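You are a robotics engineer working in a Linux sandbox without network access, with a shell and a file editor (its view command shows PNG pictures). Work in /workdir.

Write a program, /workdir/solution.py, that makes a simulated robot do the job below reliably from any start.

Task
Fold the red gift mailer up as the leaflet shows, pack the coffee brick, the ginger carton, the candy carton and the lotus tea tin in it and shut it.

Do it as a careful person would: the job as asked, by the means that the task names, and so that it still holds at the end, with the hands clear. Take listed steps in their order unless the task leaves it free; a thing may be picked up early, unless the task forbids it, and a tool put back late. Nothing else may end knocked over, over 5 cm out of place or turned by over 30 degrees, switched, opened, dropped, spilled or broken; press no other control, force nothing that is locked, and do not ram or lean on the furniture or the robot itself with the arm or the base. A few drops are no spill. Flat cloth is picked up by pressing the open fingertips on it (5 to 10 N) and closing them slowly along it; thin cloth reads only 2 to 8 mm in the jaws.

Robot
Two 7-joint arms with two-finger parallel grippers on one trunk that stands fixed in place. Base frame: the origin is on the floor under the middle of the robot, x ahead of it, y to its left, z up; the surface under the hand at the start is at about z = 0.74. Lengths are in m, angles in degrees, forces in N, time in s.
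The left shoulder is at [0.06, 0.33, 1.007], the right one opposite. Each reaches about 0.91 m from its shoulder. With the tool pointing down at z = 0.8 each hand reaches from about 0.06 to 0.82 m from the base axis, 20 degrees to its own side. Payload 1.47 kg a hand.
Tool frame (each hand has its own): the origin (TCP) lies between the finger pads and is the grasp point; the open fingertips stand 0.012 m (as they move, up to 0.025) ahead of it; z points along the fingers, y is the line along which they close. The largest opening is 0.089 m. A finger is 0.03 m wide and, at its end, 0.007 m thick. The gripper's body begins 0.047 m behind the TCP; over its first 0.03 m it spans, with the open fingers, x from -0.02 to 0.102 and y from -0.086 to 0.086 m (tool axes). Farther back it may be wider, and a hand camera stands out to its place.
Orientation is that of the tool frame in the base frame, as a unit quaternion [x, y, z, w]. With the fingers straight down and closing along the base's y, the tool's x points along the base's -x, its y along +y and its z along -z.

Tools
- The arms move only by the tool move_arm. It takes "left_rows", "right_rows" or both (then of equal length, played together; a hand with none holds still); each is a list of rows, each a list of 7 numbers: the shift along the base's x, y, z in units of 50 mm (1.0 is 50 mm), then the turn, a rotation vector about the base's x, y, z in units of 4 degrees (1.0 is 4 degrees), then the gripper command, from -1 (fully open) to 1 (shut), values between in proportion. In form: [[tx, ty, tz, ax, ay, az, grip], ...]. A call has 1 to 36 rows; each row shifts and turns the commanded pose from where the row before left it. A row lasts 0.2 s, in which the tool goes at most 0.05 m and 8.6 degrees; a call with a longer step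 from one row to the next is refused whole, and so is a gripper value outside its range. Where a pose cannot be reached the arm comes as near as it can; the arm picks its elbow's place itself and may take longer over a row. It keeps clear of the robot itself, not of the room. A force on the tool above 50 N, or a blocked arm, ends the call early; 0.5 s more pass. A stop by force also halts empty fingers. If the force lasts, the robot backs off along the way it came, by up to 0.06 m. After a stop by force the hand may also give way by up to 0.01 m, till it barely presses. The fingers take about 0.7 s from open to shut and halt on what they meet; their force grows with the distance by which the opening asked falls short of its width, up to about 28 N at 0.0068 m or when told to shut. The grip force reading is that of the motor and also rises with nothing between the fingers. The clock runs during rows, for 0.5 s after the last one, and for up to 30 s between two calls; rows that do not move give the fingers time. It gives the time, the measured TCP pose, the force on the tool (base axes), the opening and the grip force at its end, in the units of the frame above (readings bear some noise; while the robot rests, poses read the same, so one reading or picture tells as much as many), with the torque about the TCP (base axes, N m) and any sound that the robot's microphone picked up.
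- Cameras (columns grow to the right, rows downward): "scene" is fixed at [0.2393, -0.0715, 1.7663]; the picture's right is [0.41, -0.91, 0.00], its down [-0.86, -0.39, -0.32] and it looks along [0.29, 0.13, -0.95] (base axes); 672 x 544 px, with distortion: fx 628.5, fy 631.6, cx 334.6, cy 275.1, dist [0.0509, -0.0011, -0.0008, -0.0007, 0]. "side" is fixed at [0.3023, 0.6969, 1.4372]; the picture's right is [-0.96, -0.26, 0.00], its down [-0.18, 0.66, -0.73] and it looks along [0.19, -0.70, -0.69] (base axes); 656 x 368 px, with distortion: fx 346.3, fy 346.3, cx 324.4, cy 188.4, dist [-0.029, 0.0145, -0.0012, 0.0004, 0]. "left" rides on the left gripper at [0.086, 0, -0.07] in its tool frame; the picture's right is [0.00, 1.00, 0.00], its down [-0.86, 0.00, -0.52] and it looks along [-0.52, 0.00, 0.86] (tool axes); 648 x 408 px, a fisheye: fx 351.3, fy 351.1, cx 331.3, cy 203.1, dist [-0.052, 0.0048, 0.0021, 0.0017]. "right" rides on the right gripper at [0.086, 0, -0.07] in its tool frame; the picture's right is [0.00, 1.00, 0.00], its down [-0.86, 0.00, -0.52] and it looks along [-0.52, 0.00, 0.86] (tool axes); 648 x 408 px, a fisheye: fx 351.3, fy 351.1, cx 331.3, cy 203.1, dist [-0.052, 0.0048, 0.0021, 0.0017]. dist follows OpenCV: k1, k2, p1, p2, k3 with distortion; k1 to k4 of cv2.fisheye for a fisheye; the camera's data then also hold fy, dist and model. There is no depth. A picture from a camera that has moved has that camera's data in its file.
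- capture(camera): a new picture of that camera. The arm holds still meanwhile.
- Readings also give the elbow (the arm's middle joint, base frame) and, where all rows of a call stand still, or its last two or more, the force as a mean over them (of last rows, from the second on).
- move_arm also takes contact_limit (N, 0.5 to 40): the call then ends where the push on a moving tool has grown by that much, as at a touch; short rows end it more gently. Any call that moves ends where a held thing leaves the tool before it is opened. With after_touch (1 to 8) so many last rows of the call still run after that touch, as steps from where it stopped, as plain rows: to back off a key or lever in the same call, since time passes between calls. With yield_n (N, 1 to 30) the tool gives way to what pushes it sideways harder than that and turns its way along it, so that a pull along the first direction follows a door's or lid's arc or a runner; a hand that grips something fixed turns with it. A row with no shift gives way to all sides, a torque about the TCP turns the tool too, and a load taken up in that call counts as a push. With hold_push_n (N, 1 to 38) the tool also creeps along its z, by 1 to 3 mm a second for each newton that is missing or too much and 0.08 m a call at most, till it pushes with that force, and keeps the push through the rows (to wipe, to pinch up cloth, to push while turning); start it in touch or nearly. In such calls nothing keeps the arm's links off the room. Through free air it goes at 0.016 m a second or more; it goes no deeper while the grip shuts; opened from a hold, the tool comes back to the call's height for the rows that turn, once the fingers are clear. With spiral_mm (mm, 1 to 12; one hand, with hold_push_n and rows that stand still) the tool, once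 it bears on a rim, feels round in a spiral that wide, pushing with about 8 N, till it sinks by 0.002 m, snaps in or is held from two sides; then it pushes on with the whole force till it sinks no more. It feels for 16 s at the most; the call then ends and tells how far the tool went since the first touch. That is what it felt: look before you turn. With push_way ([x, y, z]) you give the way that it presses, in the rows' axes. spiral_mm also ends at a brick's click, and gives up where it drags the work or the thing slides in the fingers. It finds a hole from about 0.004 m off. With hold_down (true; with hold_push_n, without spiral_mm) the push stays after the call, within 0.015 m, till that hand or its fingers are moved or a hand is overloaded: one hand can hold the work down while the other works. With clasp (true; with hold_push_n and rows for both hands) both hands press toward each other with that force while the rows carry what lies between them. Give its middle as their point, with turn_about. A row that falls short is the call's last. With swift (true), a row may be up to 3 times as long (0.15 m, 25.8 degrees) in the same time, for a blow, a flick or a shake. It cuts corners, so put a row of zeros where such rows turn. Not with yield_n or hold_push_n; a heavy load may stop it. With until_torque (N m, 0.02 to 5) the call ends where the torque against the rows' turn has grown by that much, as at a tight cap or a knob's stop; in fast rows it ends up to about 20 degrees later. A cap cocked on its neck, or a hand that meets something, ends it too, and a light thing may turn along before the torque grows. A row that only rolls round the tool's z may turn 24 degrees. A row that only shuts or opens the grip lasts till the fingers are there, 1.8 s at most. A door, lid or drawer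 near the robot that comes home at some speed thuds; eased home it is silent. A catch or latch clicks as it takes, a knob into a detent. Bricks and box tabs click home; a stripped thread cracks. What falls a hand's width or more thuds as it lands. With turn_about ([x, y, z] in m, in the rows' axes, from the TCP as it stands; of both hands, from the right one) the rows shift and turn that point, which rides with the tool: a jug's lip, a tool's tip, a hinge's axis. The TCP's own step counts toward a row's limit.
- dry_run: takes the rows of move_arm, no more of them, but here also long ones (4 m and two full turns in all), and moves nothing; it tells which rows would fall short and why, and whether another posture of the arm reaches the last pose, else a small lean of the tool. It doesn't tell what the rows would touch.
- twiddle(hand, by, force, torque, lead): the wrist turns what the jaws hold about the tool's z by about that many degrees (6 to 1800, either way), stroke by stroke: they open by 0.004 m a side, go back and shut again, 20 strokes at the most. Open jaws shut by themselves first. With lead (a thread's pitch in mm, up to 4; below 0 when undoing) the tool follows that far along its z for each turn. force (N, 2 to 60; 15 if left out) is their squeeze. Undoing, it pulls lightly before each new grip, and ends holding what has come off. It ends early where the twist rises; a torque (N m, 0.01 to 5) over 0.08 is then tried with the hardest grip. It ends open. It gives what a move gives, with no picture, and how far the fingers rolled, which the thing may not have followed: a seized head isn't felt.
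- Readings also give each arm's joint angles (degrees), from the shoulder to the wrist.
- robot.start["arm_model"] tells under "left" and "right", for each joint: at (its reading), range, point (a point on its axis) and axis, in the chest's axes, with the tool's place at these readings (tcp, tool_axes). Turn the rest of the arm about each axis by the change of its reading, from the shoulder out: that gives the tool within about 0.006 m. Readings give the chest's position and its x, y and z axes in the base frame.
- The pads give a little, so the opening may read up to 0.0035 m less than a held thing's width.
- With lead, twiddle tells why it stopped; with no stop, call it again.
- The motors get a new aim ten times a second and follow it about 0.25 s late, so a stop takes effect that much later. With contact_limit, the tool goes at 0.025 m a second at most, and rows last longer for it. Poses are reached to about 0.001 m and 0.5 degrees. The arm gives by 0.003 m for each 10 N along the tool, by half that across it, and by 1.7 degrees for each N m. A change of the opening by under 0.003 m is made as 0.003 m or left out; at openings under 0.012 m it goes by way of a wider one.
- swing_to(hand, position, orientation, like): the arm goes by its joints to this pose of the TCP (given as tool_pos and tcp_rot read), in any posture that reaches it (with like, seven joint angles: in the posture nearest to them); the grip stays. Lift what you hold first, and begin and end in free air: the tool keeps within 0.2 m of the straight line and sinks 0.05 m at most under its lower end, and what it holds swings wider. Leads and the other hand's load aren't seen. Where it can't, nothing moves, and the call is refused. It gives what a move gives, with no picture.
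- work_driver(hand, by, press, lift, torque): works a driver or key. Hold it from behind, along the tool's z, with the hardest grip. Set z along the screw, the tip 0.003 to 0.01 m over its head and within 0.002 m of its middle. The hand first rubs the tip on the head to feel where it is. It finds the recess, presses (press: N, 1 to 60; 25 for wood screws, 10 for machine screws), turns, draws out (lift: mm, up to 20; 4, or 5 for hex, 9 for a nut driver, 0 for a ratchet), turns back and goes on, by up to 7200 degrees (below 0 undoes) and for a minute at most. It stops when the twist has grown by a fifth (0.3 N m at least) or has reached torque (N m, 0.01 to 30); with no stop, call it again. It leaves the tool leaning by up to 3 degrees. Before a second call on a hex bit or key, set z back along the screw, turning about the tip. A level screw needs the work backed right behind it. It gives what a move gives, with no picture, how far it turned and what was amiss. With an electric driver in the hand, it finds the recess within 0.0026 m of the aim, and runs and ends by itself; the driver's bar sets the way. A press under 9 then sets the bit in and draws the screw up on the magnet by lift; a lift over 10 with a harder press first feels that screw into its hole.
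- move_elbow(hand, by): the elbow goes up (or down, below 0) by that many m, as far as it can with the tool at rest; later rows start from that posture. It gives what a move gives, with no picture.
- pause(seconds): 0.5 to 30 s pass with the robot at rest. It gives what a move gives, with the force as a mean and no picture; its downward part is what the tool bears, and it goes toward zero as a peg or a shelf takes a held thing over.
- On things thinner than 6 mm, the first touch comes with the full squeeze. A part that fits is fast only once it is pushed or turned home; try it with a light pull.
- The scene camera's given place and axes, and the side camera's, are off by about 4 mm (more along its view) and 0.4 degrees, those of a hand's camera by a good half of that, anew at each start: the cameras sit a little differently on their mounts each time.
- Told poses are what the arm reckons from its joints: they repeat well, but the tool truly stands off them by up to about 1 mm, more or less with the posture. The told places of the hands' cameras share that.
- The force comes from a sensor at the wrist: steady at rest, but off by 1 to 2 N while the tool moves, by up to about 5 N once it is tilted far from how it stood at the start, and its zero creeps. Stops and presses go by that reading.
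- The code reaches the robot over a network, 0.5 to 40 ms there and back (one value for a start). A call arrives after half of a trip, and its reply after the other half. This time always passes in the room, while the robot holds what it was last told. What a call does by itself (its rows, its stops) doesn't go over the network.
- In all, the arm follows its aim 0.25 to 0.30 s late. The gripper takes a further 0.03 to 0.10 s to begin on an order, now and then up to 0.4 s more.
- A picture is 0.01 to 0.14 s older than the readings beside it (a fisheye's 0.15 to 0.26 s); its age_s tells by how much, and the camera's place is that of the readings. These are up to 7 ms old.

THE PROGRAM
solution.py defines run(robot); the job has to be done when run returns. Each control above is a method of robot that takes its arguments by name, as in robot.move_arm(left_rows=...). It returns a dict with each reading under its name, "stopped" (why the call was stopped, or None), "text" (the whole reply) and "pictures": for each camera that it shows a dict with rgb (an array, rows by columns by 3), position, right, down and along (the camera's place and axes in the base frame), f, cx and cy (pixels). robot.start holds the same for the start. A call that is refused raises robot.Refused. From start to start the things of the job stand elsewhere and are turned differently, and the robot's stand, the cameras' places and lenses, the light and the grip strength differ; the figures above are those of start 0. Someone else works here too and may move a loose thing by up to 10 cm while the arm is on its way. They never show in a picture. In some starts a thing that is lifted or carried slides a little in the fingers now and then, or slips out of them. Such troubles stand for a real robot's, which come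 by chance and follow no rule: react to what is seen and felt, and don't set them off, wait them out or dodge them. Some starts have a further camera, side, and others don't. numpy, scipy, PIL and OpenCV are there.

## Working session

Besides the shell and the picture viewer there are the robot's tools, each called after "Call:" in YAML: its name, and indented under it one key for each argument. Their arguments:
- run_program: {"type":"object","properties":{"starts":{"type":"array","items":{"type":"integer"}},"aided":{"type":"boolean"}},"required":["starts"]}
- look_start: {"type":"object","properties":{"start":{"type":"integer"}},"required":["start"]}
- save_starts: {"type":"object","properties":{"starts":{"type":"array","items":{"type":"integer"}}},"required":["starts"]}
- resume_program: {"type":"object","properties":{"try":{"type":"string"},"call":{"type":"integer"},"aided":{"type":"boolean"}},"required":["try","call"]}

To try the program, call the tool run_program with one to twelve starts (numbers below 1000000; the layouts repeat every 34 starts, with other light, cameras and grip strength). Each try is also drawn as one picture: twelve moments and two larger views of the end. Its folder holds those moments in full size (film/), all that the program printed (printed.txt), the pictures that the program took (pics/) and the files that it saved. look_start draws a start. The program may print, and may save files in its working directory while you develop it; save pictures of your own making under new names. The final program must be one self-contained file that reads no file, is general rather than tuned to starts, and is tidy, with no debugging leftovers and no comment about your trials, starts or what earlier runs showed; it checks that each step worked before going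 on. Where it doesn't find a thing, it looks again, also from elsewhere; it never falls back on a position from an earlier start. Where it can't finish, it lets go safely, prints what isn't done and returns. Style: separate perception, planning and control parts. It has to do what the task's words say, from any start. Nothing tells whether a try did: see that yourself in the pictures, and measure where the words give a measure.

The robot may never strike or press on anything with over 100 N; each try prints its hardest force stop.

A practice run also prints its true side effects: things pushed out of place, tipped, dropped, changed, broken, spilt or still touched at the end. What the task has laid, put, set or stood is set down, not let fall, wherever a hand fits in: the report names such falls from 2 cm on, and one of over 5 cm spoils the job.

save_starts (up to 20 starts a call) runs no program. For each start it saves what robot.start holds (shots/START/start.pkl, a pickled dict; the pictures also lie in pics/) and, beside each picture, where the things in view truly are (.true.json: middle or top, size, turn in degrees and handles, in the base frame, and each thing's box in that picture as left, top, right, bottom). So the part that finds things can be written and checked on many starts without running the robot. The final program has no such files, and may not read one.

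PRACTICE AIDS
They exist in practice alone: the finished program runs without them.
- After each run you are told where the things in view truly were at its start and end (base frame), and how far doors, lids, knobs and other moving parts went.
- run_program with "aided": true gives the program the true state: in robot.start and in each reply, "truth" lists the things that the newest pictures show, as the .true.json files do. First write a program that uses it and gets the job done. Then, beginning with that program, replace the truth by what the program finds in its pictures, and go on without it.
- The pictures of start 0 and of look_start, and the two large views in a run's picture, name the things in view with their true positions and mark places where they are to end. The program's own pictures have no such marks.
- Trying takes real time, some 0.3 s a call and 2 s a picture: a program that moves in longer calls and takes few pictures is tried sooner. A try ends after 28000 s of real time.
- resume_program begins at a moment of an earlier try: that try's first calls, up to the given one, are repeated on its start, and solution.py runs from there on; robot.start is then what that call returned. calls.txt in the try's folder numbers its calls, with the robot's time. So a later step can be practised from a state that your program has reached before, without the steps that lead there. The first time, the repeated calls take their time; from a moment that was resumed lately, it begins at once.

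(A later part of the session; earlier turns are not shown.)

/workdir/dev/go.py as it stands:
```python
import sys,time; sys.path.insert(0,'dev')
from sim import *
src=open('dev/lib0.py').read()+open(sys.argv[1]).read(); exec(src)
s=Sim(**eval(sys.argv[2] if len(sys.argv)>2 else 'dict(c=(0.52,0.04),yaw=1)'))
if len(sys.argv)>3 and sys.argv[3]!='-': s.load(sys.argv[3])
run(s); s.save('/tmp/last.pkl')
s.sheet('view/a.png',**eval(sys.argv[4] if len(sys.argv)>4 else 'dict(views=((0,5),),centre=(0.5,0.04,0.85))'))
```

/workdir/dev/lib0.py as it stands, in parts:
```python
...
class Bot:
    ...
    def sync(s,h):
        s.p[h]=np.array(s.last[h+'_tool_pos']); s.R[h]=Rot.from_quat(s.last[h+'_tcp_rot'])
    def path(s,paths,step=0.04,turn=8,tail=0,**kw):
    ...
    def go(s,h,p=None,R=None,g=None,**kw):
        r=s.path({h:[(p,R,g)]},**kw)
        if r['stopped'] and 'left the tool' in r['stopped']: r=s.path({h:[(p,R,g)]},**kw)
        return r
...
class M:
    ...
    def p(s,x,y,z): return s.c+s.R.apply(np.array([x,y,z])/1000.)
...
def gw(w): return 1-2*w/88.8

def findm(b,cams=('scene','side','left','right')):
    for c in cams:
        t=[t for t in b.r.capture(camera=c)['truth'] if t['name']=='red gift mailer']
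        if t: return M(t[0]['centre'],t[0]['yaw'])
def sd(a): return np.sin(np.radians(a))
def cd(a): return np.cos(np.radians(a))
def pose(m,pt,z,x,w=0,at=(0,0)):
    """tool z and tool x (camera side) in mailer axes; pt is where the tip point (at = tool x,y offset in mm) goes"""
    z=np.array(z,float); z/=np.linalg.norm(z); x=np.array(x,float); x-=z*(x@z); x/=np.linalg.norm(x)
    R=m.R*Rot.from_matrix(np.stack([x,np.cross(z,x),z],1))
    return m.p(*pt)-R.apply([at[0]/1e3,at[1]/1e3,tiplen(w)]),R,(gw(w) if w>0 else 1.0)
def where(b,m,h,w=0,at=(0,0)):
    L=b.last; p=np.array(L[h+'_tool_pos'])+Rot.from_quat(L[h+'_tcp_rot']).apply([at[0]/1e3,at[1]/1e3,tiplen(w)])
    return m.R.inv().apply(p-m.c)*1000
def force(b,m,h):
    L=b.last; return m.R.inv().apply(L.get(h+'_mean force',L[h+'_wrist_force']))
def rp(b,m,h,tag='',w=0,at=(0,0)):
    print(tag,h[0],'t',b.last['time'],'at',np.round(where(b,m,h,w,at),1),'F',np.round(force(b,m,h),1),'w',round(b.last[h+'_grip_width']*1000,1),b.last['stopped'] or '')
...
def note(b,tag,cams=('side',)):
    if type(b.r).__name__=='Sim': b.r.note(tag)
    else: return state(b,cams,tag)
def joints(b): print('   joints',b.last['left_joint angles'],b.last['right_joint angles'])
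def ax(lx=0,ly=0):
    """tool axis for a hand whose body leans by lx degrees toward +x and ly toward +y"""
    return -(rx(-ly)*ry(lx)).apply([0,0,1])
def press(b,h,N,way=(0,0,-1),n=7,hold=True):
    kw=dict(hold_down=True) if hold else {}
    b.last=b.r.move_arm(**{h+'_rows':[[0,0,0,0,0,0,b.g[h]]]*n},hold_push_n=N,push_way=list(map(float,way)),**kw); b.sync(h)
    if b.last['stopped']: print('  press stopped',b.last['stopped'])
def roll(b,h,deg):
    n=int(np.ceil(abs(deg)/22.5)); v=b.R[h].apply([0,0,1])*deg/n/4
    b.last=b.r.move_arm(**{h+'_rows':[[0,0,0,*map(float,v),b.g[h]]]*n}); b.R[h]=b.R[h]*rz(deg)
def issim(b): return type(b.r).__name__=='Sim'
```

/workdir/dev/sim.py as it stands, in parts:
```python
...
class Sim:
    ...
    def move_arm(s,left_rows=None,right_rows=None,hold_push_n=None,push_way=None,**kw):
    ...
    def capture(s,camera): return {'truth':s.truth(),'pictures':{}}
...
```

Call:
run_program:
  starts: [0]
  aided: true

```text
start 0: the program ran to its end; ended at 38 s after 28 calls; force stops 0; side effects: tet box is still touched; picture: runs/018_start0/film.png
truly, at the start (base frame, m): red gift mailer middle [0.429, 0.037, 0.741], turned -93.0 degrees; coffee brick middle [0.416, 0.361, 0.753], turned -22.0 degrees; red gift mailer inside top [0.433, 0.037, 0.743], turned -93.0 degrees; ginger carton middle [0.571, 0.282, 0.752], turned -132.0 degrees; candy carton middle [0.409, -0.353, 0.751], turned 60.0 degrees; lotus tea tin middle [0.6, -0.232, 0.753], turned 126.0 degrees; red gift mailer right inner wall middle [0.419, -0.161, 0.741], turned to 0.0 degrees (shut 90.0, open 0.0); red gift mailer right wall top middle [0.421, -0.129, 0.741], turned to 0.0 degrees (shut 90.0, open 0.0); red gift mailer right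 outer wall middle [0.422, -0.096, 0.741], turned to -0.0 degrees (shut 90.0, open 0.0); red gift mailer right front ear middle [0.334, -0.086, 0.741], turned to -0.0 degrees (shut 90.0, open 0.0); red gift mailer right back ear middle [0.511, -0.094, 0.741], turned to 0.0 degrees (shut 90.0, open 0.0); red gift mailer left wall top middle [0.437, 0.202, 0.741], turned to 0.0 degrees (shut 90.0, open 0.0); red gift mailer left inner wall middle [0.438, 0.235, 0.741], turned to 0.0 degrees (shut 90.0, open 0.0); red gift mailer left outer wall middle [0.435, 0.17, 0.741], turned to -0.0 degrees (shut 90.0, open 0.0); red gift mailer left front ear middle [0.346, 0.168, 0.741], turned to -0.0 degrees (shut 90.0, open 0.0); red gift mailer left back ear middle [0.524, 0.159, 0.741], turned to 0.0 degrees (shut 90.0, open 0.0)
truly, at the end (base frame, m): red gift mailer middle [0.451, 0.033, 0.741], turned -93.0 degrees; coffee brick middle [0.416, 0.361, 0.753], turned -22.0 degrees; red gift mailer inside top [0.455, 0.033, 0.743], turned -93.0 degrees; ginger carton middle [0.571, 0.282, 0.752], turned -132.0 degrees; candy carton middle [0.409, -0.353, 0.751], turned 60.0 degrees; lotus tea tin middle [0.6, -0.232, 0.753], turned 126.0 degrees; red gift mailer front wall middle [0.361, 0.037, 0.742], turned to 0.4 degrees (shut 90.0, open 0.0); red gift mailer back wall middle [0.541, 0.029, 0.742], turned to 0.0 degrees (shut 90.0, open 0.0); red gift mailer left outer wall middle [0.457, 0.166, 0.742], turned to 0.0 degrees (shut 90.0, open 0.0); red gift mailer right outer wall middle [0.445, -0.1, 0.742], turned to 0.0 degrees (shut 90.0, open 0.0); red gift mailer left front ear middle [0.368, 0.164, 0.742], turned to 0.1 degrees (shut 90.0, open 0.0); red gift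 mailer left back ear middle [0.545, 0.156, 0.742], turned to 0.1 degrees (shut 90.0, open 0.0); red gift mailer right front ear middle [0.357, -0.09, 0.742], turned to 0.0 degrees (shut 90.0, open 0.0); red gift mailer right back ear middle [0.534, -0.098, 0.742], turned to 0.1 degrees (shut 90.0, open 0.0); red gift mailer left wall top middle [0.459, 0.199, 0.742], turned to 0.0 degrees (shut 90.0, open 0.0); red gift mailer right wall top middle [0.444, -0.133, 0.742], turned to 0.0 degrees (shut 90.0, open 0.0)
truly, parts that move: red gift mailer right inner wall turns from 90 (shut) to 0 (open) degrees: 0 at the start, 0 to 0 on the way, 0 at the end; red gift mailer right wall top turns from 90 (shut) to 0 (open) degrees: 0 at the start, 0 to 0 on the way, 0 at the end; red gift mailer right outer wall turns from 90 (shut) to 0 (open) degrees: -0 at the start, -0 to 0.1 on the way, 0 at the end; red gift mailer right front ear turns from 90 (shut) to 0 (open) degrees: -0 at the start, -0 to -0 on the way, 0 at the end; red gift mailer right back ear turns from 90 (shut) to 0 (open) degrees: 0 at the start, 0 to 0.1 on the way, 0.1 at the end; red gift mailer left wall top turns from 90 (shut) to 0 (open) degrees: 0 at the start, 0 to 0 on the way, 0 at the end; red gift mailer left inner wall turns from 90 (shut) to 0 (open) degrees: 0 at the start, 0 to 0 on the way, 0 at the end; red gift mailer left outer wall turns from 90 (shut) to 0 (open) degrees: -0 at the start, -0 to 0.1 on the way, 0 at the end
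[0.429 0.037 0.74 ]
   joints [19.3, 23.9, 16.7, 114.0, -0.4, 53.5, 32.3] [99.6, 12.6, -39.9, 135.6, 10.9, 34.2, -125.6]
hold l t 8.9 at [ 1.9 26.5  1.6] F [-3.4 -8.7 25. ] w 63.2 
down r t 10.1 at [  -1.3 -123.8    2.6] F [-0.  -0.   0.1] w 40.0 
down r t 11.2 at [   0.  -123.9    1.7] F [-0.  -0.1  0.1] w 40.0 
down r t 12.3 at [  -0.1 -124.2    1.2] F [ 0.  -0.1  1. ] w 40.0 
in r t 13.7 at [  -0.8 -122.6    1.6] F [ 0.4 -1.5  2.5] w 40.0 
in r t 15.0 at [  -0.3 -119.6    1.5] F [ 0.1 -1.6  2.6] w 40.0 
in r t 16.9 at [  -0.6 -118.3    1.3] F [ 0.3 -3.8  3.5] w 40.0 
in r t 18.2 at [  -0.5 -116.8    1.4] F [ 0.6 -6.1  4.3] w 40.0 
in r t 19.6 at [  -0.6 -115.6    1. ] F [ 0.3 -7.7  5. ] w 40.0 
in r t 20.9 at [  -0.1 -114.1    1.3] F [ 0.3 -7.8  5. ] w 40.3 
in r t 22.3 at [  -0.1 -112.5    1.2] F [ 1.1 -9.5  5.9] w 40.3 
in r t 23.6 at [   0.2 -110.9    1. ] F [  1.1 -11.5   6.2] w 40.3 
in r t 25.0 at [  -0.3 -109.     0.9] F [  2.  -12.7   7. ] w 40.3 
in r t 26.3 at [  -0.3 -109.     0.9] F [  2.7 -15.7   7.8] w 40.8 
in r t 27.6 at [  -0.4 -107.2    0.9] F [  2.1 -17.1   7.9] w 40.8 
in r t 29.0 at [   0.  -104.8    0.9] F [  1.8 -16.2   7.5] w 40.3 
edge [   0.0289 -104.7798    0.8684] pre 11.779817153718994
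arc r t 31.7 at [  0.  -92.3  14.6] F [-0.1 -0.   0.1] w 40.0 
  STATE arc ([0.451, 0.033, 0.741], -93.0, 0) F=0 B=0 Ro=0 Rt=0 Lo=0 Lt=0 rf=0 lf=0 rb=0 lb=0
arc r t 33.8 at [  0.2 -87.5  25.8] F [-0.1 -0.1  0.1] w 40.0 
  STATE arc ([0.451, 0.033, 0.741], -93.0, 0) F=0 B=0 Ro=0 Rt=0 Lo=0 Lt=0 rf=0 lf=0 rb=0 lb=0
arc r t 36.0 at [  0.6 -79.4  34.6] F [-0.1 -0.1  0.1] w 40.0 
  STATE arc ([0.451, 0.033, 0.741], -93.0, 0) F=0 B=0 Ro=0 Rt=0 Lo=0 Lt=0 rf=0 lf=0 rb=0 lb=0
hold l t 36.0 at [  1.2  29.  -22.9] F [0.7 1.4 7.5] w 64.3 
  STATE free ([0.451, 0.033, 0.741], -93.0, 0) F=0 B=0 Ro=0 Rt=0 Lo=0 Lt=0 rf=0 lf=0 rb=0 lb=0
```

View /workdir/runs/018_start0/film.png

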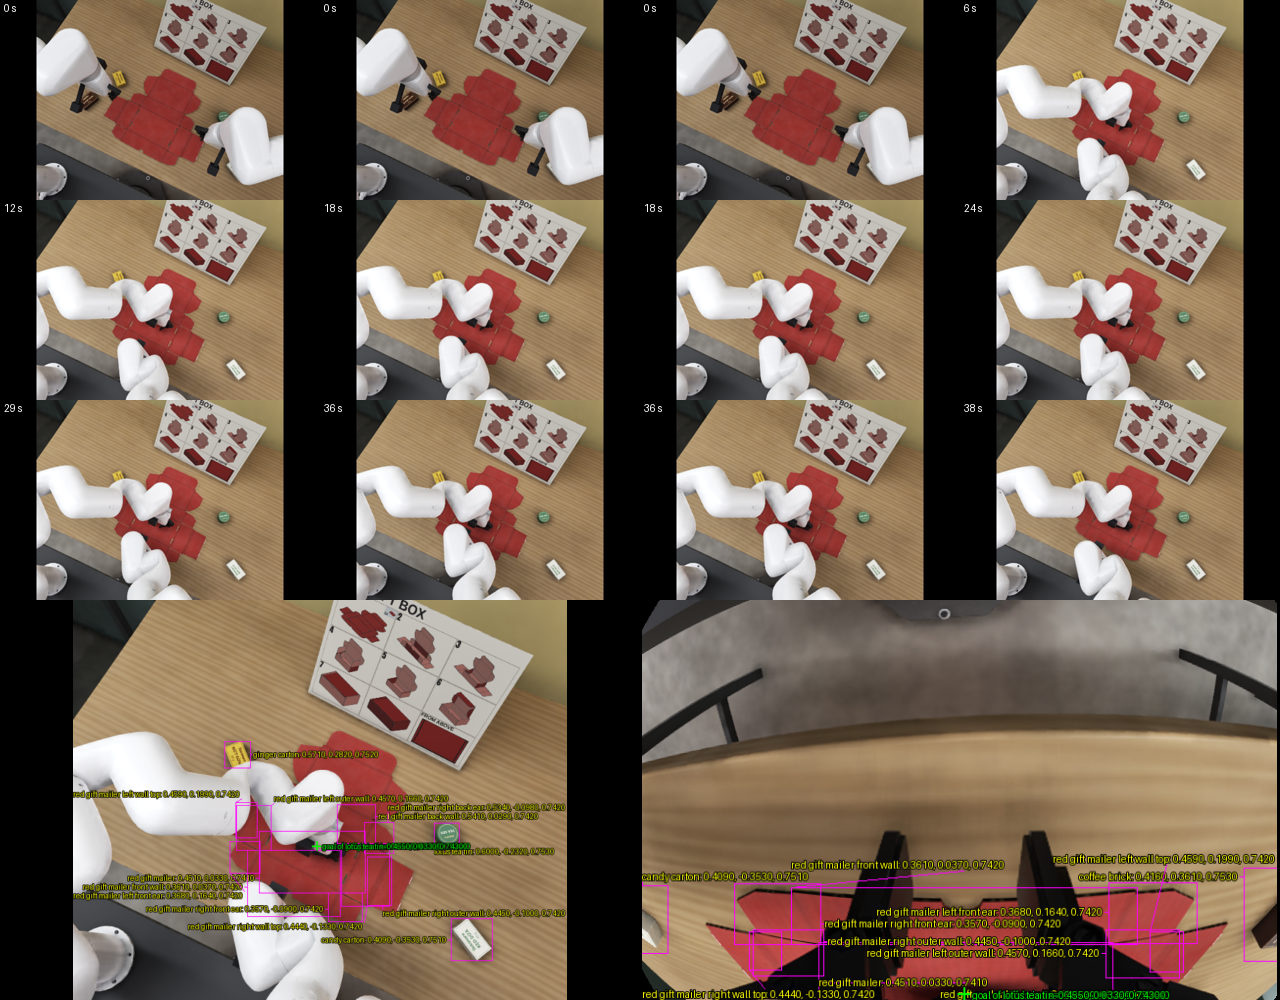

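```bash
cd /workdir; cat runs/018_start0/calls.txt | cut -c1-200; ls runs/018_start0/pics runs/018_start0/film
```

```text
1 0.0 s capture
2 2.3 s move_arm
3 4.8 s move_arm
4 6.4 s move_arm
5 8.9 s move_arm
6 10.1 s move_arm
7 11.2 s move_arm
8 12.3 s move_arm
9 13.7 s move_arm
10 15.0 s move_arm
11 16.9 s move_arm
12 18.2 s move_arm
13 19.6 s move_arm
14 20.9 s move_arm
15 22.3 s move_arm
16 23.6 s move_arm
17 25.0 s move_arm
18 26.3 s move_arm
19 27.6 s move_arm
20 29.0 s move_arm
21 31.7 s move_arm
22 31.7 s capture
23 33.8 s move_arm
24 33.8 s capture
25 36.0 s move_arm
26 36.0 s capture
27 38.1 s move_arm
28 38.1 s capture
runs/018_start0/film:
00_0s.png
01_0s.png
02_0s.png
03_6s.png
04_12s.png
05_18s.png
06_18s.png
07_24s.png
08_29s.png
09_36s.png
10_36s.png
11_38s.png

runs/018_start0/pics:
000_left.json
000_left.png
000_right.json
000_right.png
000_scene.json
000_scene.png
000_side.json
000_side.png
001_scene.json
001_scene.png
027_side.json
027_side.png
029_side.json
029_side.png
032_side.json
032_side.png
034_side.json
034_side.png
```

```bash
cd /workdir; python - <<'E'
import cv2,numpy as np
ims=[cv2.imread(f'runs/018_start0/pics/{n}_side.png') for n in('027','029','032','034')]
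ims=[cv2.resize(i[60:300,180:480],None,fx=3,fy=3,interpolation=cv2.INTER_CUBIC) for i in ims]
cv2.imwrite('view/a.png',np.vstack([np.hstack(ims[:2]),np.hstack(ims[2:])]))
E
```

```text
(no output)
```

View /workdir/view/a.png

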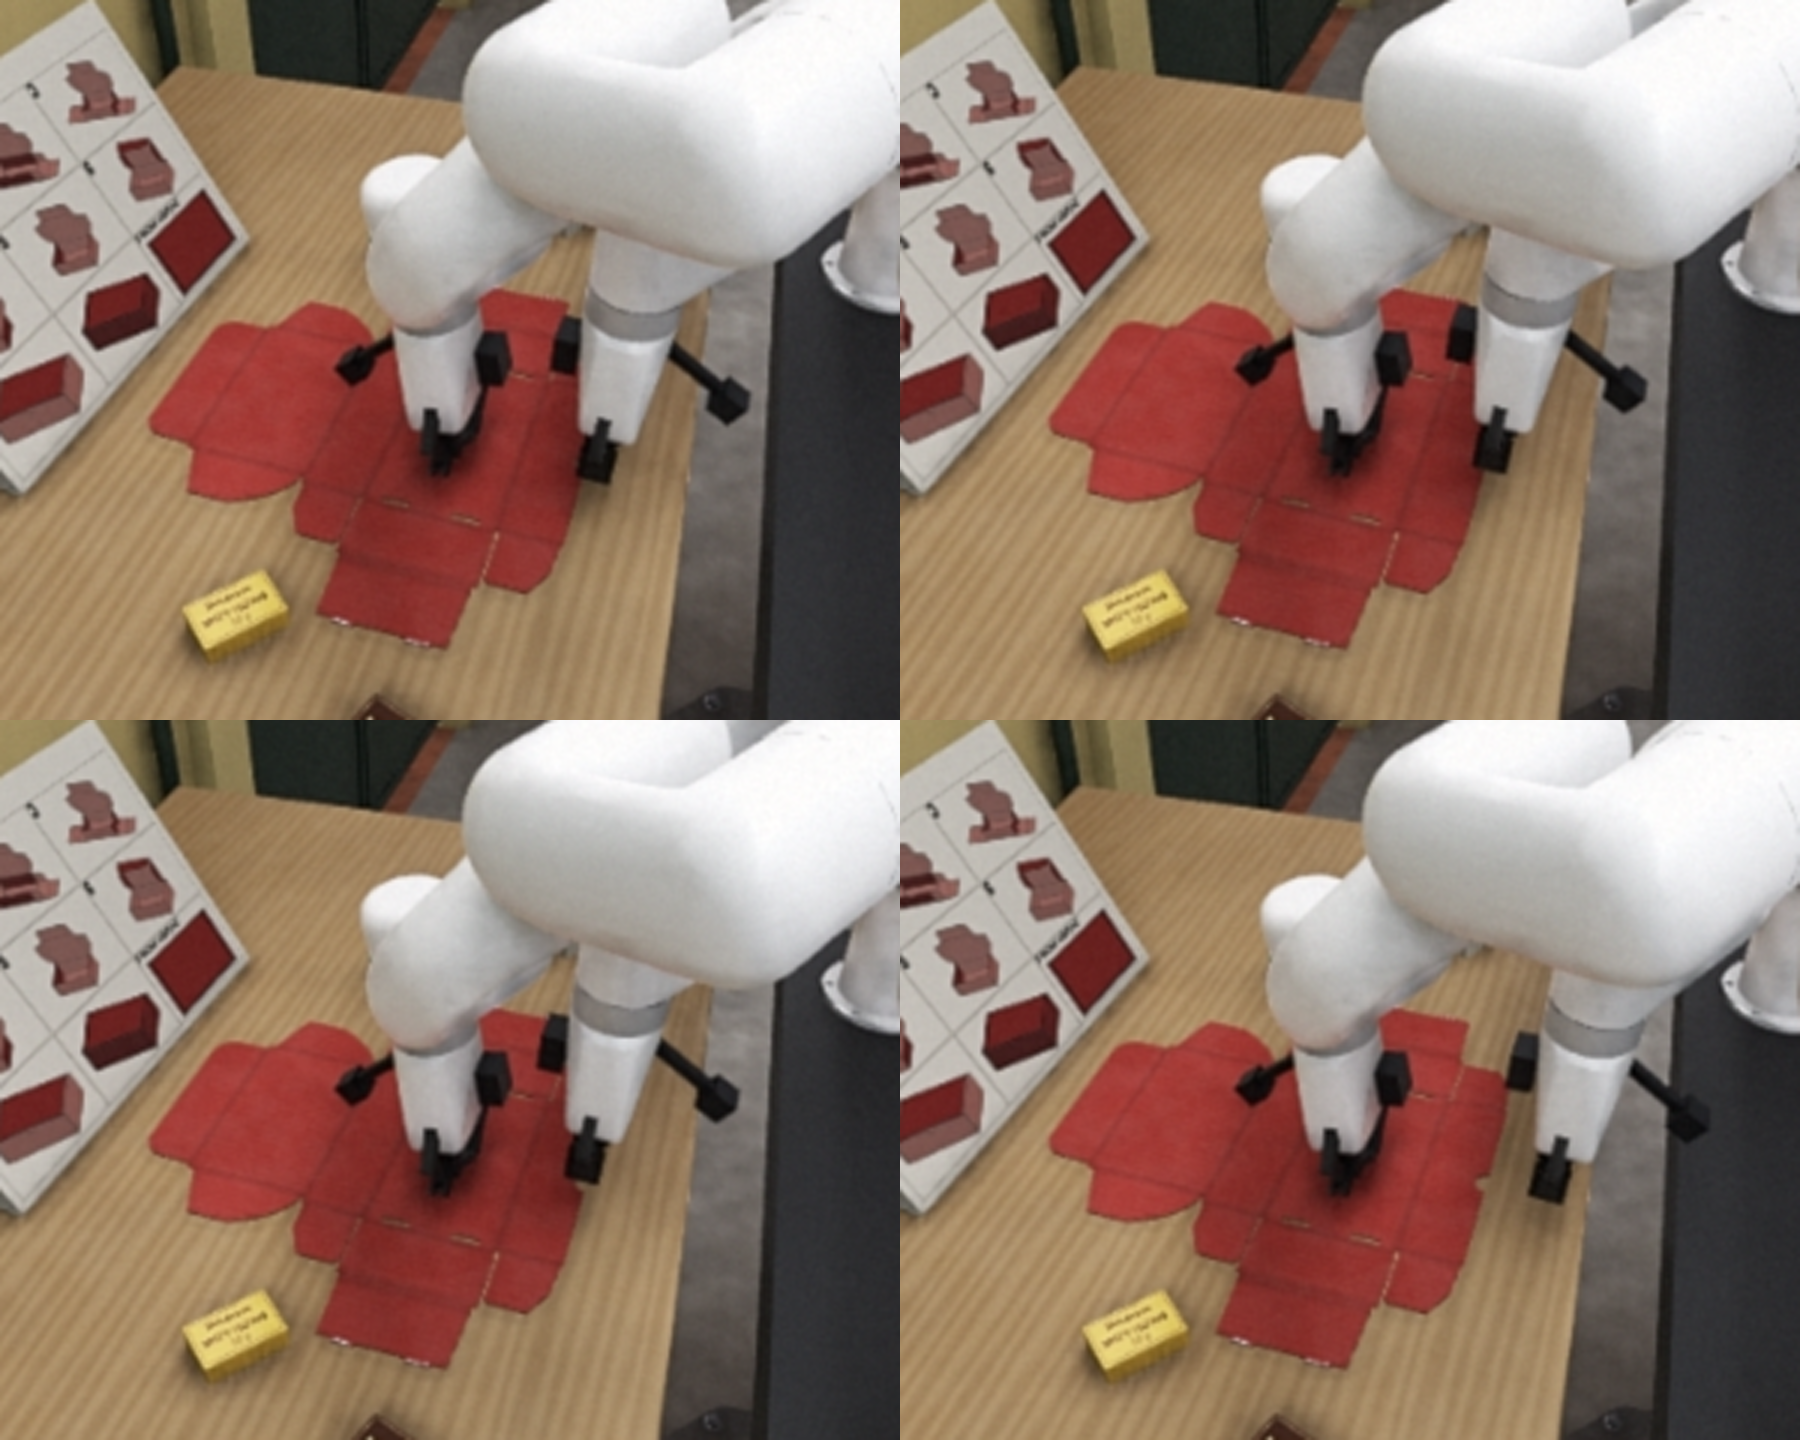

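```bash
cd /workdir; cat > dev/e3.py <<'E'
def run(robot):
    b=Bot(robot); m=M([0.429,0.037],-93)
    rp(b,m,'left','hold',60,(15,0)); print(robot.start['text'])
    robot.capture(camera='left'); robot.capture(camera='right')
    b.go('left',b.p['left']+[0,0,0.06],tail=2); rp(b,m,'left','up',60,(15,0)); robot.capture(camera='left')
E
cat dev/lib0.py dev/e3.py > solution.py
```

```text
(no output)
```

Call:
resume_program:
  try: "018_start0"
  call: 20

```text
start 0: the program ran to its end; ended at 30 s after 4 calls; force stops 0; side effects: none; picture: runs/019_start0/film.png
truly, at the start (base frame, m): red gift mailer middle [0.429, 0.037, 0.741], turned -93.0 degrees; coffee brick middle [0.416, 0.361, 0.753], turned -22.0 degrees; red gift mailer inside top [0.433, 0.037, 0.743], turned -93.0 degrees; ginger carton middle [0.571, 0.282, 0.752], turned -132.0 degrees; candy carton middle [0.409, -0.353, 0.751], turned 60.0 degrees; lotus tea tin middle [0.6, -0.232, 0.753], turned 126.0 degrees; red gift mailer right inner wall middle [0.419, -0.161, 0.741], turned to 0.0 degrees (shut 90.0, open 0.0); red gift mailer right wall top middle [0.421, -0.129, 0.741], turned to 0.0 degrees (shut 90.0, open 0.0); red gift mailer right outer wall middle [0.422, -0.096, 0.741], turned to -0.0 degrees (shut 90.0, open 0.0); red gift mailer right front ear middle [0.334, -0.086, 0.741], turned to -0.0 degrees (shut 90.0, open 0.0); red gift mailer right back ear middle [0.511, -0.094, 0.741], turned to 0.0 degrees (shut 90.0, open 0.0); red gift mailer left wall top middle [0.437, 0.202, 0.741], turned to 0.0 degrees (shut 90.0, open 0.0); red gift mailer left inner wall middle [0.438, 0.235, 0.741], turned to 0.0 degrees (shut 90.0, open 0.0); red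 gift mailer left outer wall middle [0.435, 0.17, 0.741], turned to -0.0 degrees (shut 90.0, open 0.0); red gift mailer left front ear middle [0.346, 0.168, 0.741], turned to -0.0 degrees (shut 90.0, open 0.0); red gift mailer left back ear middle [0.524, 0.159, 0.741], turned to 0.0 degrees (shut 90.0, open 0.0)
truly, at the end (base frame, m): red gift mailer middle [0.454, 0.032, 0.742], turned -93.0 degrees; coffee brick middle [0.416, 0.361, 0.753], turned -22.0 degrees; red gift mailer inside top [0.458, 0.032, 0.743], turned -93.0 degrees; ginger carton middle [0.571, 0.282, 0.752], turned -132.0 degrees; candy carton middle [0.409, -0.353, 0.751], turned 60.0 degrees; lotus tea tin middle [0.6, -0.232, 0.753], turned 126.0 degrees; red gift mailer front wall middle [0.364, 0.037, 0.742], turned to 0.0 degrees (shut 90.0, open 0.0); red gift mailer back wall middle [0.544, 0.028, 0.742], turned to -0.0 degrees (shut 90.0, open 0.0); red gift mailer left front ear middle [0.372, 0.163, 0.742], turned to 0.1 degrees (shut 90.0, open 0.0); red gift mailer right front ear middle [0.359, -0.09, 0.742], turned to 0.0 degrees (shut 90.0, open 0.0); red gift mailer left outer wall middle [0.461, 0.165, 0.742], turned to 0.0 degrees (shut 90.0, open 0.0); red gift mailer right outer wall middle [0.448, -0.101, 0.742], turned to -0.0 degrees (shut 90.0, open 0.0); red gift mailer left back ear middle [0.549, 0.155, 0.742], turned to 0.1 degrees (shut 90.0, open 0.0); red gift mailer left wall top middle [0.462, 0.198, 0.742], turned to -0.0 degrees (shut 90.0, open 0.0); red gift mailer right back ear middle [0.537, -0.099, 0.742], turned to 0.0 degrees (shut 90.0, open 0.0); red gift mailer right wall top middle [0.446, -0.133, 0.742], turned to 0.0 degrees (shut 90.0, open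 0.0)
truly, parts that move: red gift mailer right inner wall turns from 90 (shut) to 0 (open) degrees: 0 at the start, 0 to 0 on the way, 0 at the end; red gift mailer right wall top turns from 90 (shut) to 0 (open) degrees: 0 at the start, 0 to 0 on the way, 0 at the end; red gift mailer right outer wall turns from 90 (shut) to 0 (open) degrees: -0 at the start, -0 to 0.1 on the way, -0 at the end; red gift mailer right front ear turns from 90 (shut) to 0 (open) degrees: -0 at the start, -0 to -0 on the way, 0 at the end; red gift mailer right back ear turns from 90 (shut) to 0 (open) degrees: 0 at the start, 0 to 0 on the way, 0 at the end; red gift mailer left wall top turns from 90 (shut) to 0 (open) degrees: 0 at the start, 0 to 0 on the way, -0 at the end; red gift mailer left inner wall turns from 90 (shut) to 0 (open) degrees: 0 at the start, 0 to 0 on the way, 0 at the end; red gift mailer left outer wall turns from 90 (shut) to 0 (open) degrees: -0 at the start, -0 to 0.1 on the way, 0 at the end
hold l t 29.0 at [ 2.8 36.5 -3.3] F [-1.6  3.2 27. ] w 65.6 
time: 29.0
left_tool_pos: [0.4542, 0.033, 0.7602]
left_tcp_rot: [0.996, -0.025, -0.087, 0.002]
left_wrist_force: [2.8, 1.3, 28.1]
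left_mean force: [3.25, 1.42, 26.96]
left_still pressing with: 30
left_torque: [0.08, -0.4, 0.01]
left_grip_width: 0.0656
left_finger_force: 15.2
left_joint angles: [20.5, 29.2, 15.2, 114.5, -2.3, 45.5, 33.3]
left_elbow: [0.2311, 0.2519, 1.238]
right_tool_pos: [0.3091, 0.0433, 0.7649]
right_tcp_rot: [0.023, 1.0, -0.003, 0.01]
right_wrist_force: [-16.2, -0.8, 7.5]
right_mean force: [-16.23, -0.95, 7.51]
right_torque: [-0.04, 0.29, -0.1]
right_grip_width: 0.0403
right_finger_force: 1.0
right_joint angles: [90.5, 20.5, -32.6, 133.0, 19.4, 30.6, -134.6]
right_elbow: [0.0871, -0.186, 1.2662]
right joints allow a turn about the tool's z of: [340.0, -100.0]
chest position: [-0.0009, 0.0, 1.007]
chest axes: [[1.0, 0.0, 0.0008], [0.0, 1.0, 0.0], [-0.0008, 0.0, 1.0]]
up l t 30.4 at [-0.3 25.5 38.3] F [ 0.2 -0.1  0.3] w 65.6
```

```bash
cd /workdir; ls runs/019_start0/pics; python - <<'E'
import cv2,numpy as np,glob
f=sorted(glob.glob('runs/019_start0/pics/*.png'))[-3:]; print(f)
ims=[cv2.imread(n) for n in f]
ims=[cv2.resize(np.clip((i/255.)**0.5*255,0,255).astype(np.uint8),None,fx=1.4,fy=1.4) for i in ims]; ims.append(ims[0]*0)
cv2.imwrite('view/a.png',np.vstack([np.hstack(ims[:2]),np.hstack(ims[2:])]))
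E
```

```text
027_left.json
027_left.png
028_right.json
028_right.png
030_left.json
030_left.png
['runs/019_start0/pics/027_left.png', 'runs/019_start0/pics/028_right.png', 'runs/019_start0/pics/030_left.png']
```

View /workdir/view/a.png

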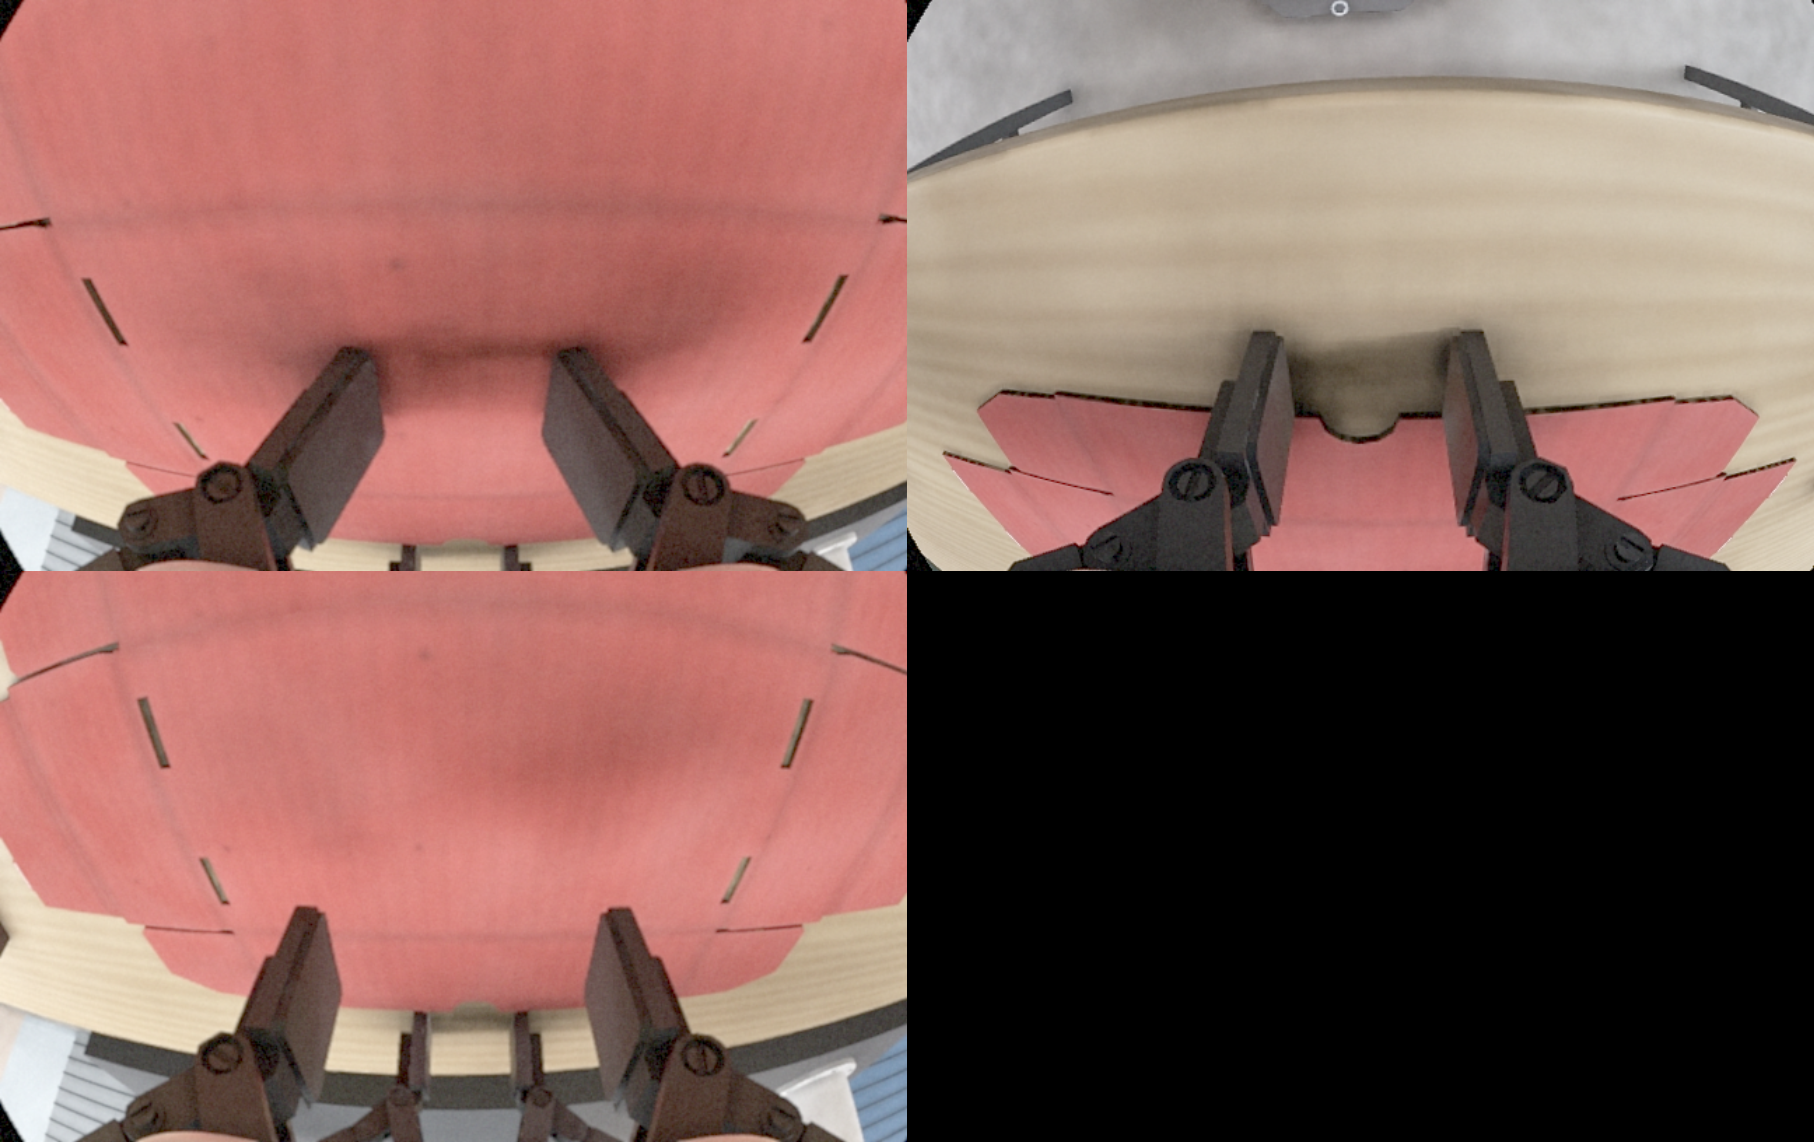

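```bash
cd /workdir; cat >> dev/lib0.py <<'E'
def dry(b,h,poses):
    p,R=b.p[h],b.R[h]; rows=[]
    for q,Q,g in poses:
        rows.append([*map(float,(q-p)/0.05),*map(float,np.degrees((Q*R.inv()).as_rotvec())/4),float(g)]); p,R=q,Q
    return b.r.dry_run(**{h+'_rows':rows})['text']
E
cat > dev/e2.py <<'E'
def front_set(b,m,R=17):
    W=30; AT=(-15,0)
    def P(y,z,a=-0.5): return pose(m,[0,y,z],ax(0,-a),[0,-1,0],W,AT)
    H=lambda z: pose(m,[0,20,z],ax(0,8),[0,1,0],0,(15,0))
    roll(b,'left',-170)
    b.path({'left':[H(40)],'right':[P(-123,40)]},tail=1); joints(b)
    b.path({'left':[H(5)],'right':[P(-123,2)]},step=0.01,tail=1)
    press(b,'left',30,n=10); rp(b,m,'left','hold',0,(15,0))
    press(b,'right',3,n=7); rp(b,m,'right','down',W,AT)
    way=m.R.apply([0,1,-0.15]); way/=np.linalg.norm(way)
    press(b,'right',R,way=way,n=14); rp(b,m,'right','in',W,AT); rp(b,m,'left','hold',0,(15,0))
    for t in (8,23,38):
        way=m.R.apply([0,cd(t),-sd(t)]); up=m.R.apply([0,sd(t),cd(t)])*(0.0017 if t>10 else 0.002)/0.05
        b.last=b.r.move_arm(right_rows=[[*map(float,up),0,0,0,gw(W)]]*10+[[0,0,0,0,0,0,gw(W)]]*2,hold_push_n=R,push_way=list(map(float,way)),hold_down=True); b.sync('right')
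        rp(b,m,'right','arc',W,AT); T=note(b,'arc')
        if T['red gift mailer front wall']['now']<3: break
    rp(b,m,'left','hold',0,(15,0))
    b.go('right',*P(-135,30),step=0.01,tail=2); note(b,'free')
def run(robot):
    b=Bot(robot); m=M([0.45,0],-90) if issim(b) else findm(b); print(m.c)
    e=M([0.21+0.119,0],-90)
    for x,lx,ly in((30,0,-15),(30,0,-25),(70,15,-25),(70,25,-35),(150,0,-25)):
        print(x,lx,ly,dry(b,'right',[pose(e,[x,-124,100],ax(lx,ly),[-1,0,0]),pose(e,[x,-124,-6],ax(lx,ly),[-1,0,0])])[:300])
    front_set(b,m)
E
cat dev/lib0.py dev/e2.py > solution.py
```

```text
(no output)
```

Call:
run_program:
  starts: [0]
  aided: true

```text
start 0: the program ran to its end; ended at 20 s after 16 calls; force stops 0; side effects: tet box is still touched; picture: runs/020_start0/film.png
truly, at the start (base frame, m): red gift mailer middle [0.429, 0.037, 0.741], turned -93.0 degrees; coffee brick middle [0.416, 0.361, 0.753], turned -22.0 degrees; red gift mailer inside top [0.433, 0.037, 0.743], turned -93.0 degrees; ginger carton middle [0.571, 0.282, 0.752], turned -132.0 degrees; candy carton middle [0.409, -0.353, 0.751], turned 60.0 degrees; lotus tea tin middle [0.6, -0.232, 0.753], turned 126.0 degrees; red gift mailer right inner wall middle [0.419, -0.161, 0.741], turned to 0.0 degrees (shut 90.0, open 0.0); red gift mailer right wall top middle [0.421, -0.129, 0.741], turned to 0.0 degrees (shut 90.0, open 0.0); red gift mailer right outer wall middle [0.422, -0.096, 0.741], turned to -0.0 degrees (shut 90.0, open 0.0); red gift mailer right front ear middle [0.334, -0.086, 0.741], turned to -0.0 degrees (shut 90.0, open 0.0); red gift mailer right back ear middle [0.511, -0.094, 0.741], turned to 0.0 degrees (shut 90.0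, open 0.0); red gift mailer left wall top middle [0.437, 0.202, 0.741], turned to 0.0 degrees (shut 90.0, open 0.0); red gift mailer left inner wall middle [0.438, 0.235, 0.741], turned to 0.0 degrees (shut 90.0, open 0.0); red gift mailer left outer wall middle [0.435, 0.17, 0.741], turned to -0.0 degrees (shut 90.0, open 0.0); red gift mailer left front ear middle [0.346, 0.168, 0.741], turned to -0.0 degrees (shut 90.0, open 0.0); red gift mailer left back ear middle [0.524, 0.159, 0.741], turned to 0.0 degrees (shut 90.0, open 0.0)
truly, at the end (base frame, m): red gift mailer middle [0.447, 0.032, 0.741], turned -93.0 degrees; coffee brick middle [0.416, 0.361, 0.753], turned -22.0 degrees; red gift mailer inside top [0.451, 0.032, 0.743], turned -93.0 degrees; ginger carton middle [0.571, 0.282, 0.752], turned -132.0 degrees; candy carton middle [0.409, -0.353, 0.751], turned 60.0 degrees; lotus tea tin middle [0.6, -0.232, 0.753], turned 126.0 degrees; red gift mailer back wall middle [0.537, 0.028, 0.742], turned to 0.0 degrees (shut 90.0, open 0.0); red gift mailer front wall middle [0.357, 0.036, 0.742], turned to 0.1 degrees (shut 90.0, open 0.0); red gift mailer left outer wall middle [0.453, 0.165, 0.742], turned to 0.0 degrees (shut 90.0, open 0.0); red gift mailer right outer wall middle [0.441, -0.1, 0.742], turned to 0.0 degrees (shut 90.0, open 0.0); red gift mailer left back ear middle [0.541, 0.155, 0.742], turned to 0.1 degrees (shut 90.0, open 0.0); red gift mailer left front ear middle [0.364, 0.163, 0.742], turned to 0.0 degrees (shut 90.0, open 0.0); red gift mailer right back ear middle [0.53, -0.098, 0.742], turned to 0.1 degrees (shut 90.0, open 0.0); red gift mailer right front ear middle [0.353, -0.09, 0.742], turned to 0.0 degrees (shut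 90.0, open 0.0); red gift mailer left wall top middle [0.455, 0.198, 0.742], turned to 0.0 degrees (shut 90.0, open 0.0); red gift mailer right wall top middle [0.44, -0.133, 0.742], turned to -0.0 degrees (shut 90.0, open 0.0)
truly, parts that move: red gift mailer right inner wall turns from 90 (shut) to 0 (open) degrees: 0 at the start, 0 to 0 on the way, 0 at the end; red gift mailer right wall top turns from 90 (shut) to 0 (open) degrees: 0 at the start, 0 to 0 on the way, -0 at the end; red gift mailer right outer wall turns from 90 (shut) to 0 (open) degrees: -0 at the start, -0 to -0 on the way, 0 at the end; red gift mailer right front ear turns from 90 (shut) to 0 (open) degrees: -0 at the start, -0 to -0 on the way, 0 at the end; red gift mailer right back ear turns from 90 (shut) to 0 (open) degrees: 0 at the start, 0 to 0.1 on the way, 0.1 at the end; red gift mailer left wall top turns from 90 (shut) to 0 (open) degrees: 0 at the start, 0 to 0 on the way, 0 at the end; red gift mailer left inner wall turns from 90 (shut) to 0 (open) degrees: 0 at the start, 0 to 0 on the way, 0 at the end; red gift mailer left outer wall turns from 90 (shut) to 0 (open) degrees: -0 at the start, -0 to -0 on the way, 0 at the end
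[0.429 0.037 0.74 ]
30 0 -15 right hand would fall short: row 2 (row 2: the arm would meet the robot's body; short by 0.012 m and 0.0 degrees; no clear posture reaches the last pose from here; it does with the tool turned by [0.0, 15.0, 0.0] degrees about the base axes)
30 0 -25 right hand would fall short: row 2 (row 2: the arm would meet the robot's body; short by 0.021 m and 0.0 degrees; no clear posture reaches the last pose from here; it does with the tool turned by [0.0, 30.0, 0.0] degrees about the base axes)
70 15 -25 right hand would fall short: row 2 (row 2: the arm would meet the robot's body; short by 0.025 m and 0.0 degrees; no clear posture reaches the last pose from here)
70 25 -35 right hand would fall short: row 1, 2 (row 1: joint 4 at its end (1 is at the shoulder); short by 0.064 m and 18.0 degrees; no clear posture reaches the last pose from here)
150 0 -25 right hand would fall short: row 2 (row 2: the arm would meet the robot's body; short by 0.021 m and 0.0 degrees; no clear posture reaches the last pose from here; it does with the tool turned by [0.0, 30.0, 0.0] degrees about the base axes)
   joints [19.5, 20.4, 17.6, 119.2, -2.4, 48.1, 35.3] [99.4, 13.9, -40.9, 133.7, 15.9, 37.1, -130.7]
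hold l t 8.9 at [ 1.3 21.8  2.5] F [-5.5 -8.  25.5] w 0.0 
down r t 10.9 at [  -0.6 -123.3    0.4] F [-0.2 -0.9  2.4] w 30.1 
in r t 14.2 at [  -2.2 -114.2    0.1] F [  1.6 -12.1  11.9] w 30.7 
hold l t 14.2 at [ 2.5 26.   2.4] F [-4.9 -5.8 29.1] w 0.0 
arc r t 18.2 at [ -0.7 -90.7  14.4] F [0. 0. 0.] w 30.1 
  STATE arc ([0.447, 0.032, 0.741], -93.0, 0) F=0 B=0 Ro=0 Rt=-0 Lo=0 Lt=0 rf=0 lf=0 rb=0 lb=0
hold l t 18.2 at [ 4.1 33.1  2.4] F [-1.6  4.3 28.8] w 0.0 
  STATE free ([0.447, 0.032, 0.741], -93.0, 0) F=0 B=0 Ro=0 Rt=-0 Lo=0 Lt=0 rf=0 lf=0 rb=0 lb=0
```

```bash
cd /workdir; cat > dev/e2.py <<'E'
def about(m,P,axis,pt,deg):
    """pose P turned about the mailer's axis through pt"""
    Q=Rot.from_rotvec(m.R.apply(axis)*np.radians(deg)); c=m.p(*pt)
    return c+Q.apply(P[0]-c),Q*P[1],P[2]
def ear_lift(b,m,R=5.5):
    W=60; AT=(0,-W/2); Y=-86
    def P(x,z,a=4,w=W): return pose(m,[x,Y,z],ax(a,0),[0,-1,0],w,(0,-w/2))
    H=lambda z: pose(m,[-45,Y,z],ax(-20,0),[0,1,0],0,(0,-4.4))
    if not issim(b): roll(b,'left',-170)
    b.path({'left':[H(40)],'right':[P(162,40)]},tail=1); joints(b)
    b.path({'left':[H(5)],'right':[P(162,2)]},step=0.01,tail=1)
    press(b,'left',16,n=8); rp(b,m,'left','hold',0,(0,-4.4))
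    if not issim(b):
        f0=force(b,m,'right'); z=2
        while force(b,m,'right')[2]-f0[2]<0.6 and z>-3:
            z-=0.8; b.go('right',*P(162,z),tail=2); rp(b,m,'right','down',W,AT)
        x=162
        while (force(b,m,'right')-f0)[0]<R and x>140:
            x-=1.5; b.go('right',*P(x,z),step=0.002,tail=2); rp(b,m,'right','in',W,AT)
        e=where(b,m,'right',W,AT); pre=e[0]-x; print('edge',e,'pre',pre)
        for t0 in (0,14,28):
            b.path({'right':[P(e[0]-56.5*(1-cd(t))-pre*cd(t),z+(e[2]-z)*min(1,t/10)+(56.5-pre)*sd(t),4+t/4) for t in np.arange(t0+2,t0+14.1,2)]},tail=2); rp(b,m,'right','arc',W,AT); note(b,'arc',('scene',))
        rp(b,m,'left','hold',0,(0,-4.4))
        b.go('right',*P(165,36,14),step=0.01,tail=1); note(b,'free',('scene',))
    A=35
    b.go('right',*P(165,12,A,40)); b.go('right',*P(163,5,A,40),step=0.005)
    G=lambda w: pose(m,[100+13*sd(A),Y-3,1.35+13*cd(A)],ax(A,0),[0,-1,0],0,(0,0))[:2]+(gw(w),)
    b.go('right',*P(118,5,A,40),step=0.008,tail=1); rp(b,m,'right','ramp',40,(0,-20))
    b.go('right',*G(14),step=0.004); b.go('right',g=1,tail=3); rp(b,m,'right','pinch'); note(b,'pinch',('scene',))
    b.go('left',*H(60),step=0.02)
    for t0 in (0,24):
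        b.path({'right':[about(m,G(0),[-1,0,0],[0,-60.5,1.35],t) for t in np.arange(t0+4,t0+24.1,4)]},tail=2); rp(b,m,'right','wall'); T=note(b,'wall',('scene',)); print(b.last['right_torque'])
    b.path({'right':[about(m,G(0),[-1,0,0],[0,-60.5,1.35],t) for t in np.arange(44,1,-6)]},tail=2); rp(b,m,'right','back'); note(b,'seesaw',('side',)); joints(b)
def run(robot):
    b=Bot(robot); m=M([0.45,0],-90) if issim(b) else findm(b); print(m.c)
    ear_lift(b,m)
E
python dev/go.py dev/e2.py "dict(angles=dict(rf=18))" - "dict(views=((0,10),(90,5)),centre=(0.45,0,0.85))"; cat dev/lib0.py dev/e2.py > solution.py
```

```text
[0.45 0.   0.74]
   joints [0, 0, 0, 0, 0, 0, 0] [0, 0, 0, 0, 0, 0, 0]
hold l t 8.4 at [-44.3 -86.2   2.3] F [-3.7  0.6 15.4] w -0.4 
ramp r t 11.9 at [113.5 -86.    4.8] F [ 0.9  0.  -0.6] w 40.1 
pinch r t 13.7 at [107.6 -89.   11.1] F [ 0.   0.1 -2.1] w 2.4 
[pinch] [0.4499, -0.0009, 0.7413] -90.1 0 rf=55 lock [] gap 0
       l.backm-F:13.6, l.padm-F:15.5, r.padm-rf:32.1, r.padp-rf:27.9
wall r t 16.5 at [105.2 -78.7  23.3] F [ 0.1 -0.1 -0.2] w 2.5 
[wall] [0.4697, -0.0017, 0.7461] -93.3 3 F=2 B=2 rf=49 lock [] gap 100
       l.backm-F:11.7, r.padm-rf:42.6, r.padp-rf:40.1
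[0, 0, 0]
wall r t 18.4 at [105.7 -67.   27.4] F [10.3 -0.2 -2.2] w -0.9 
[wall] [0.4978, -0.0133, 0.7458] -99.9 3 F=4 B=2 rf=51 lock [] gap 100
       r.padm-rf:72.1, r.padp-rf:67.1
[0, 0, 0]
back r t 20.7 at [103.9 -87.6  16.2] F [12.  -7.7 -5.1] w -0.9 
[seesaw] [0.4864, -0.0128, 0.7415] -101.8 0 rf=44 lock [] gap 100
       r.padm-rf:67.2, r.padp-rf:62.7
   joints [0, 0, 0, 0, 0, 0, 0] [0, 0, 0, 0, 0, 0, 0]
```

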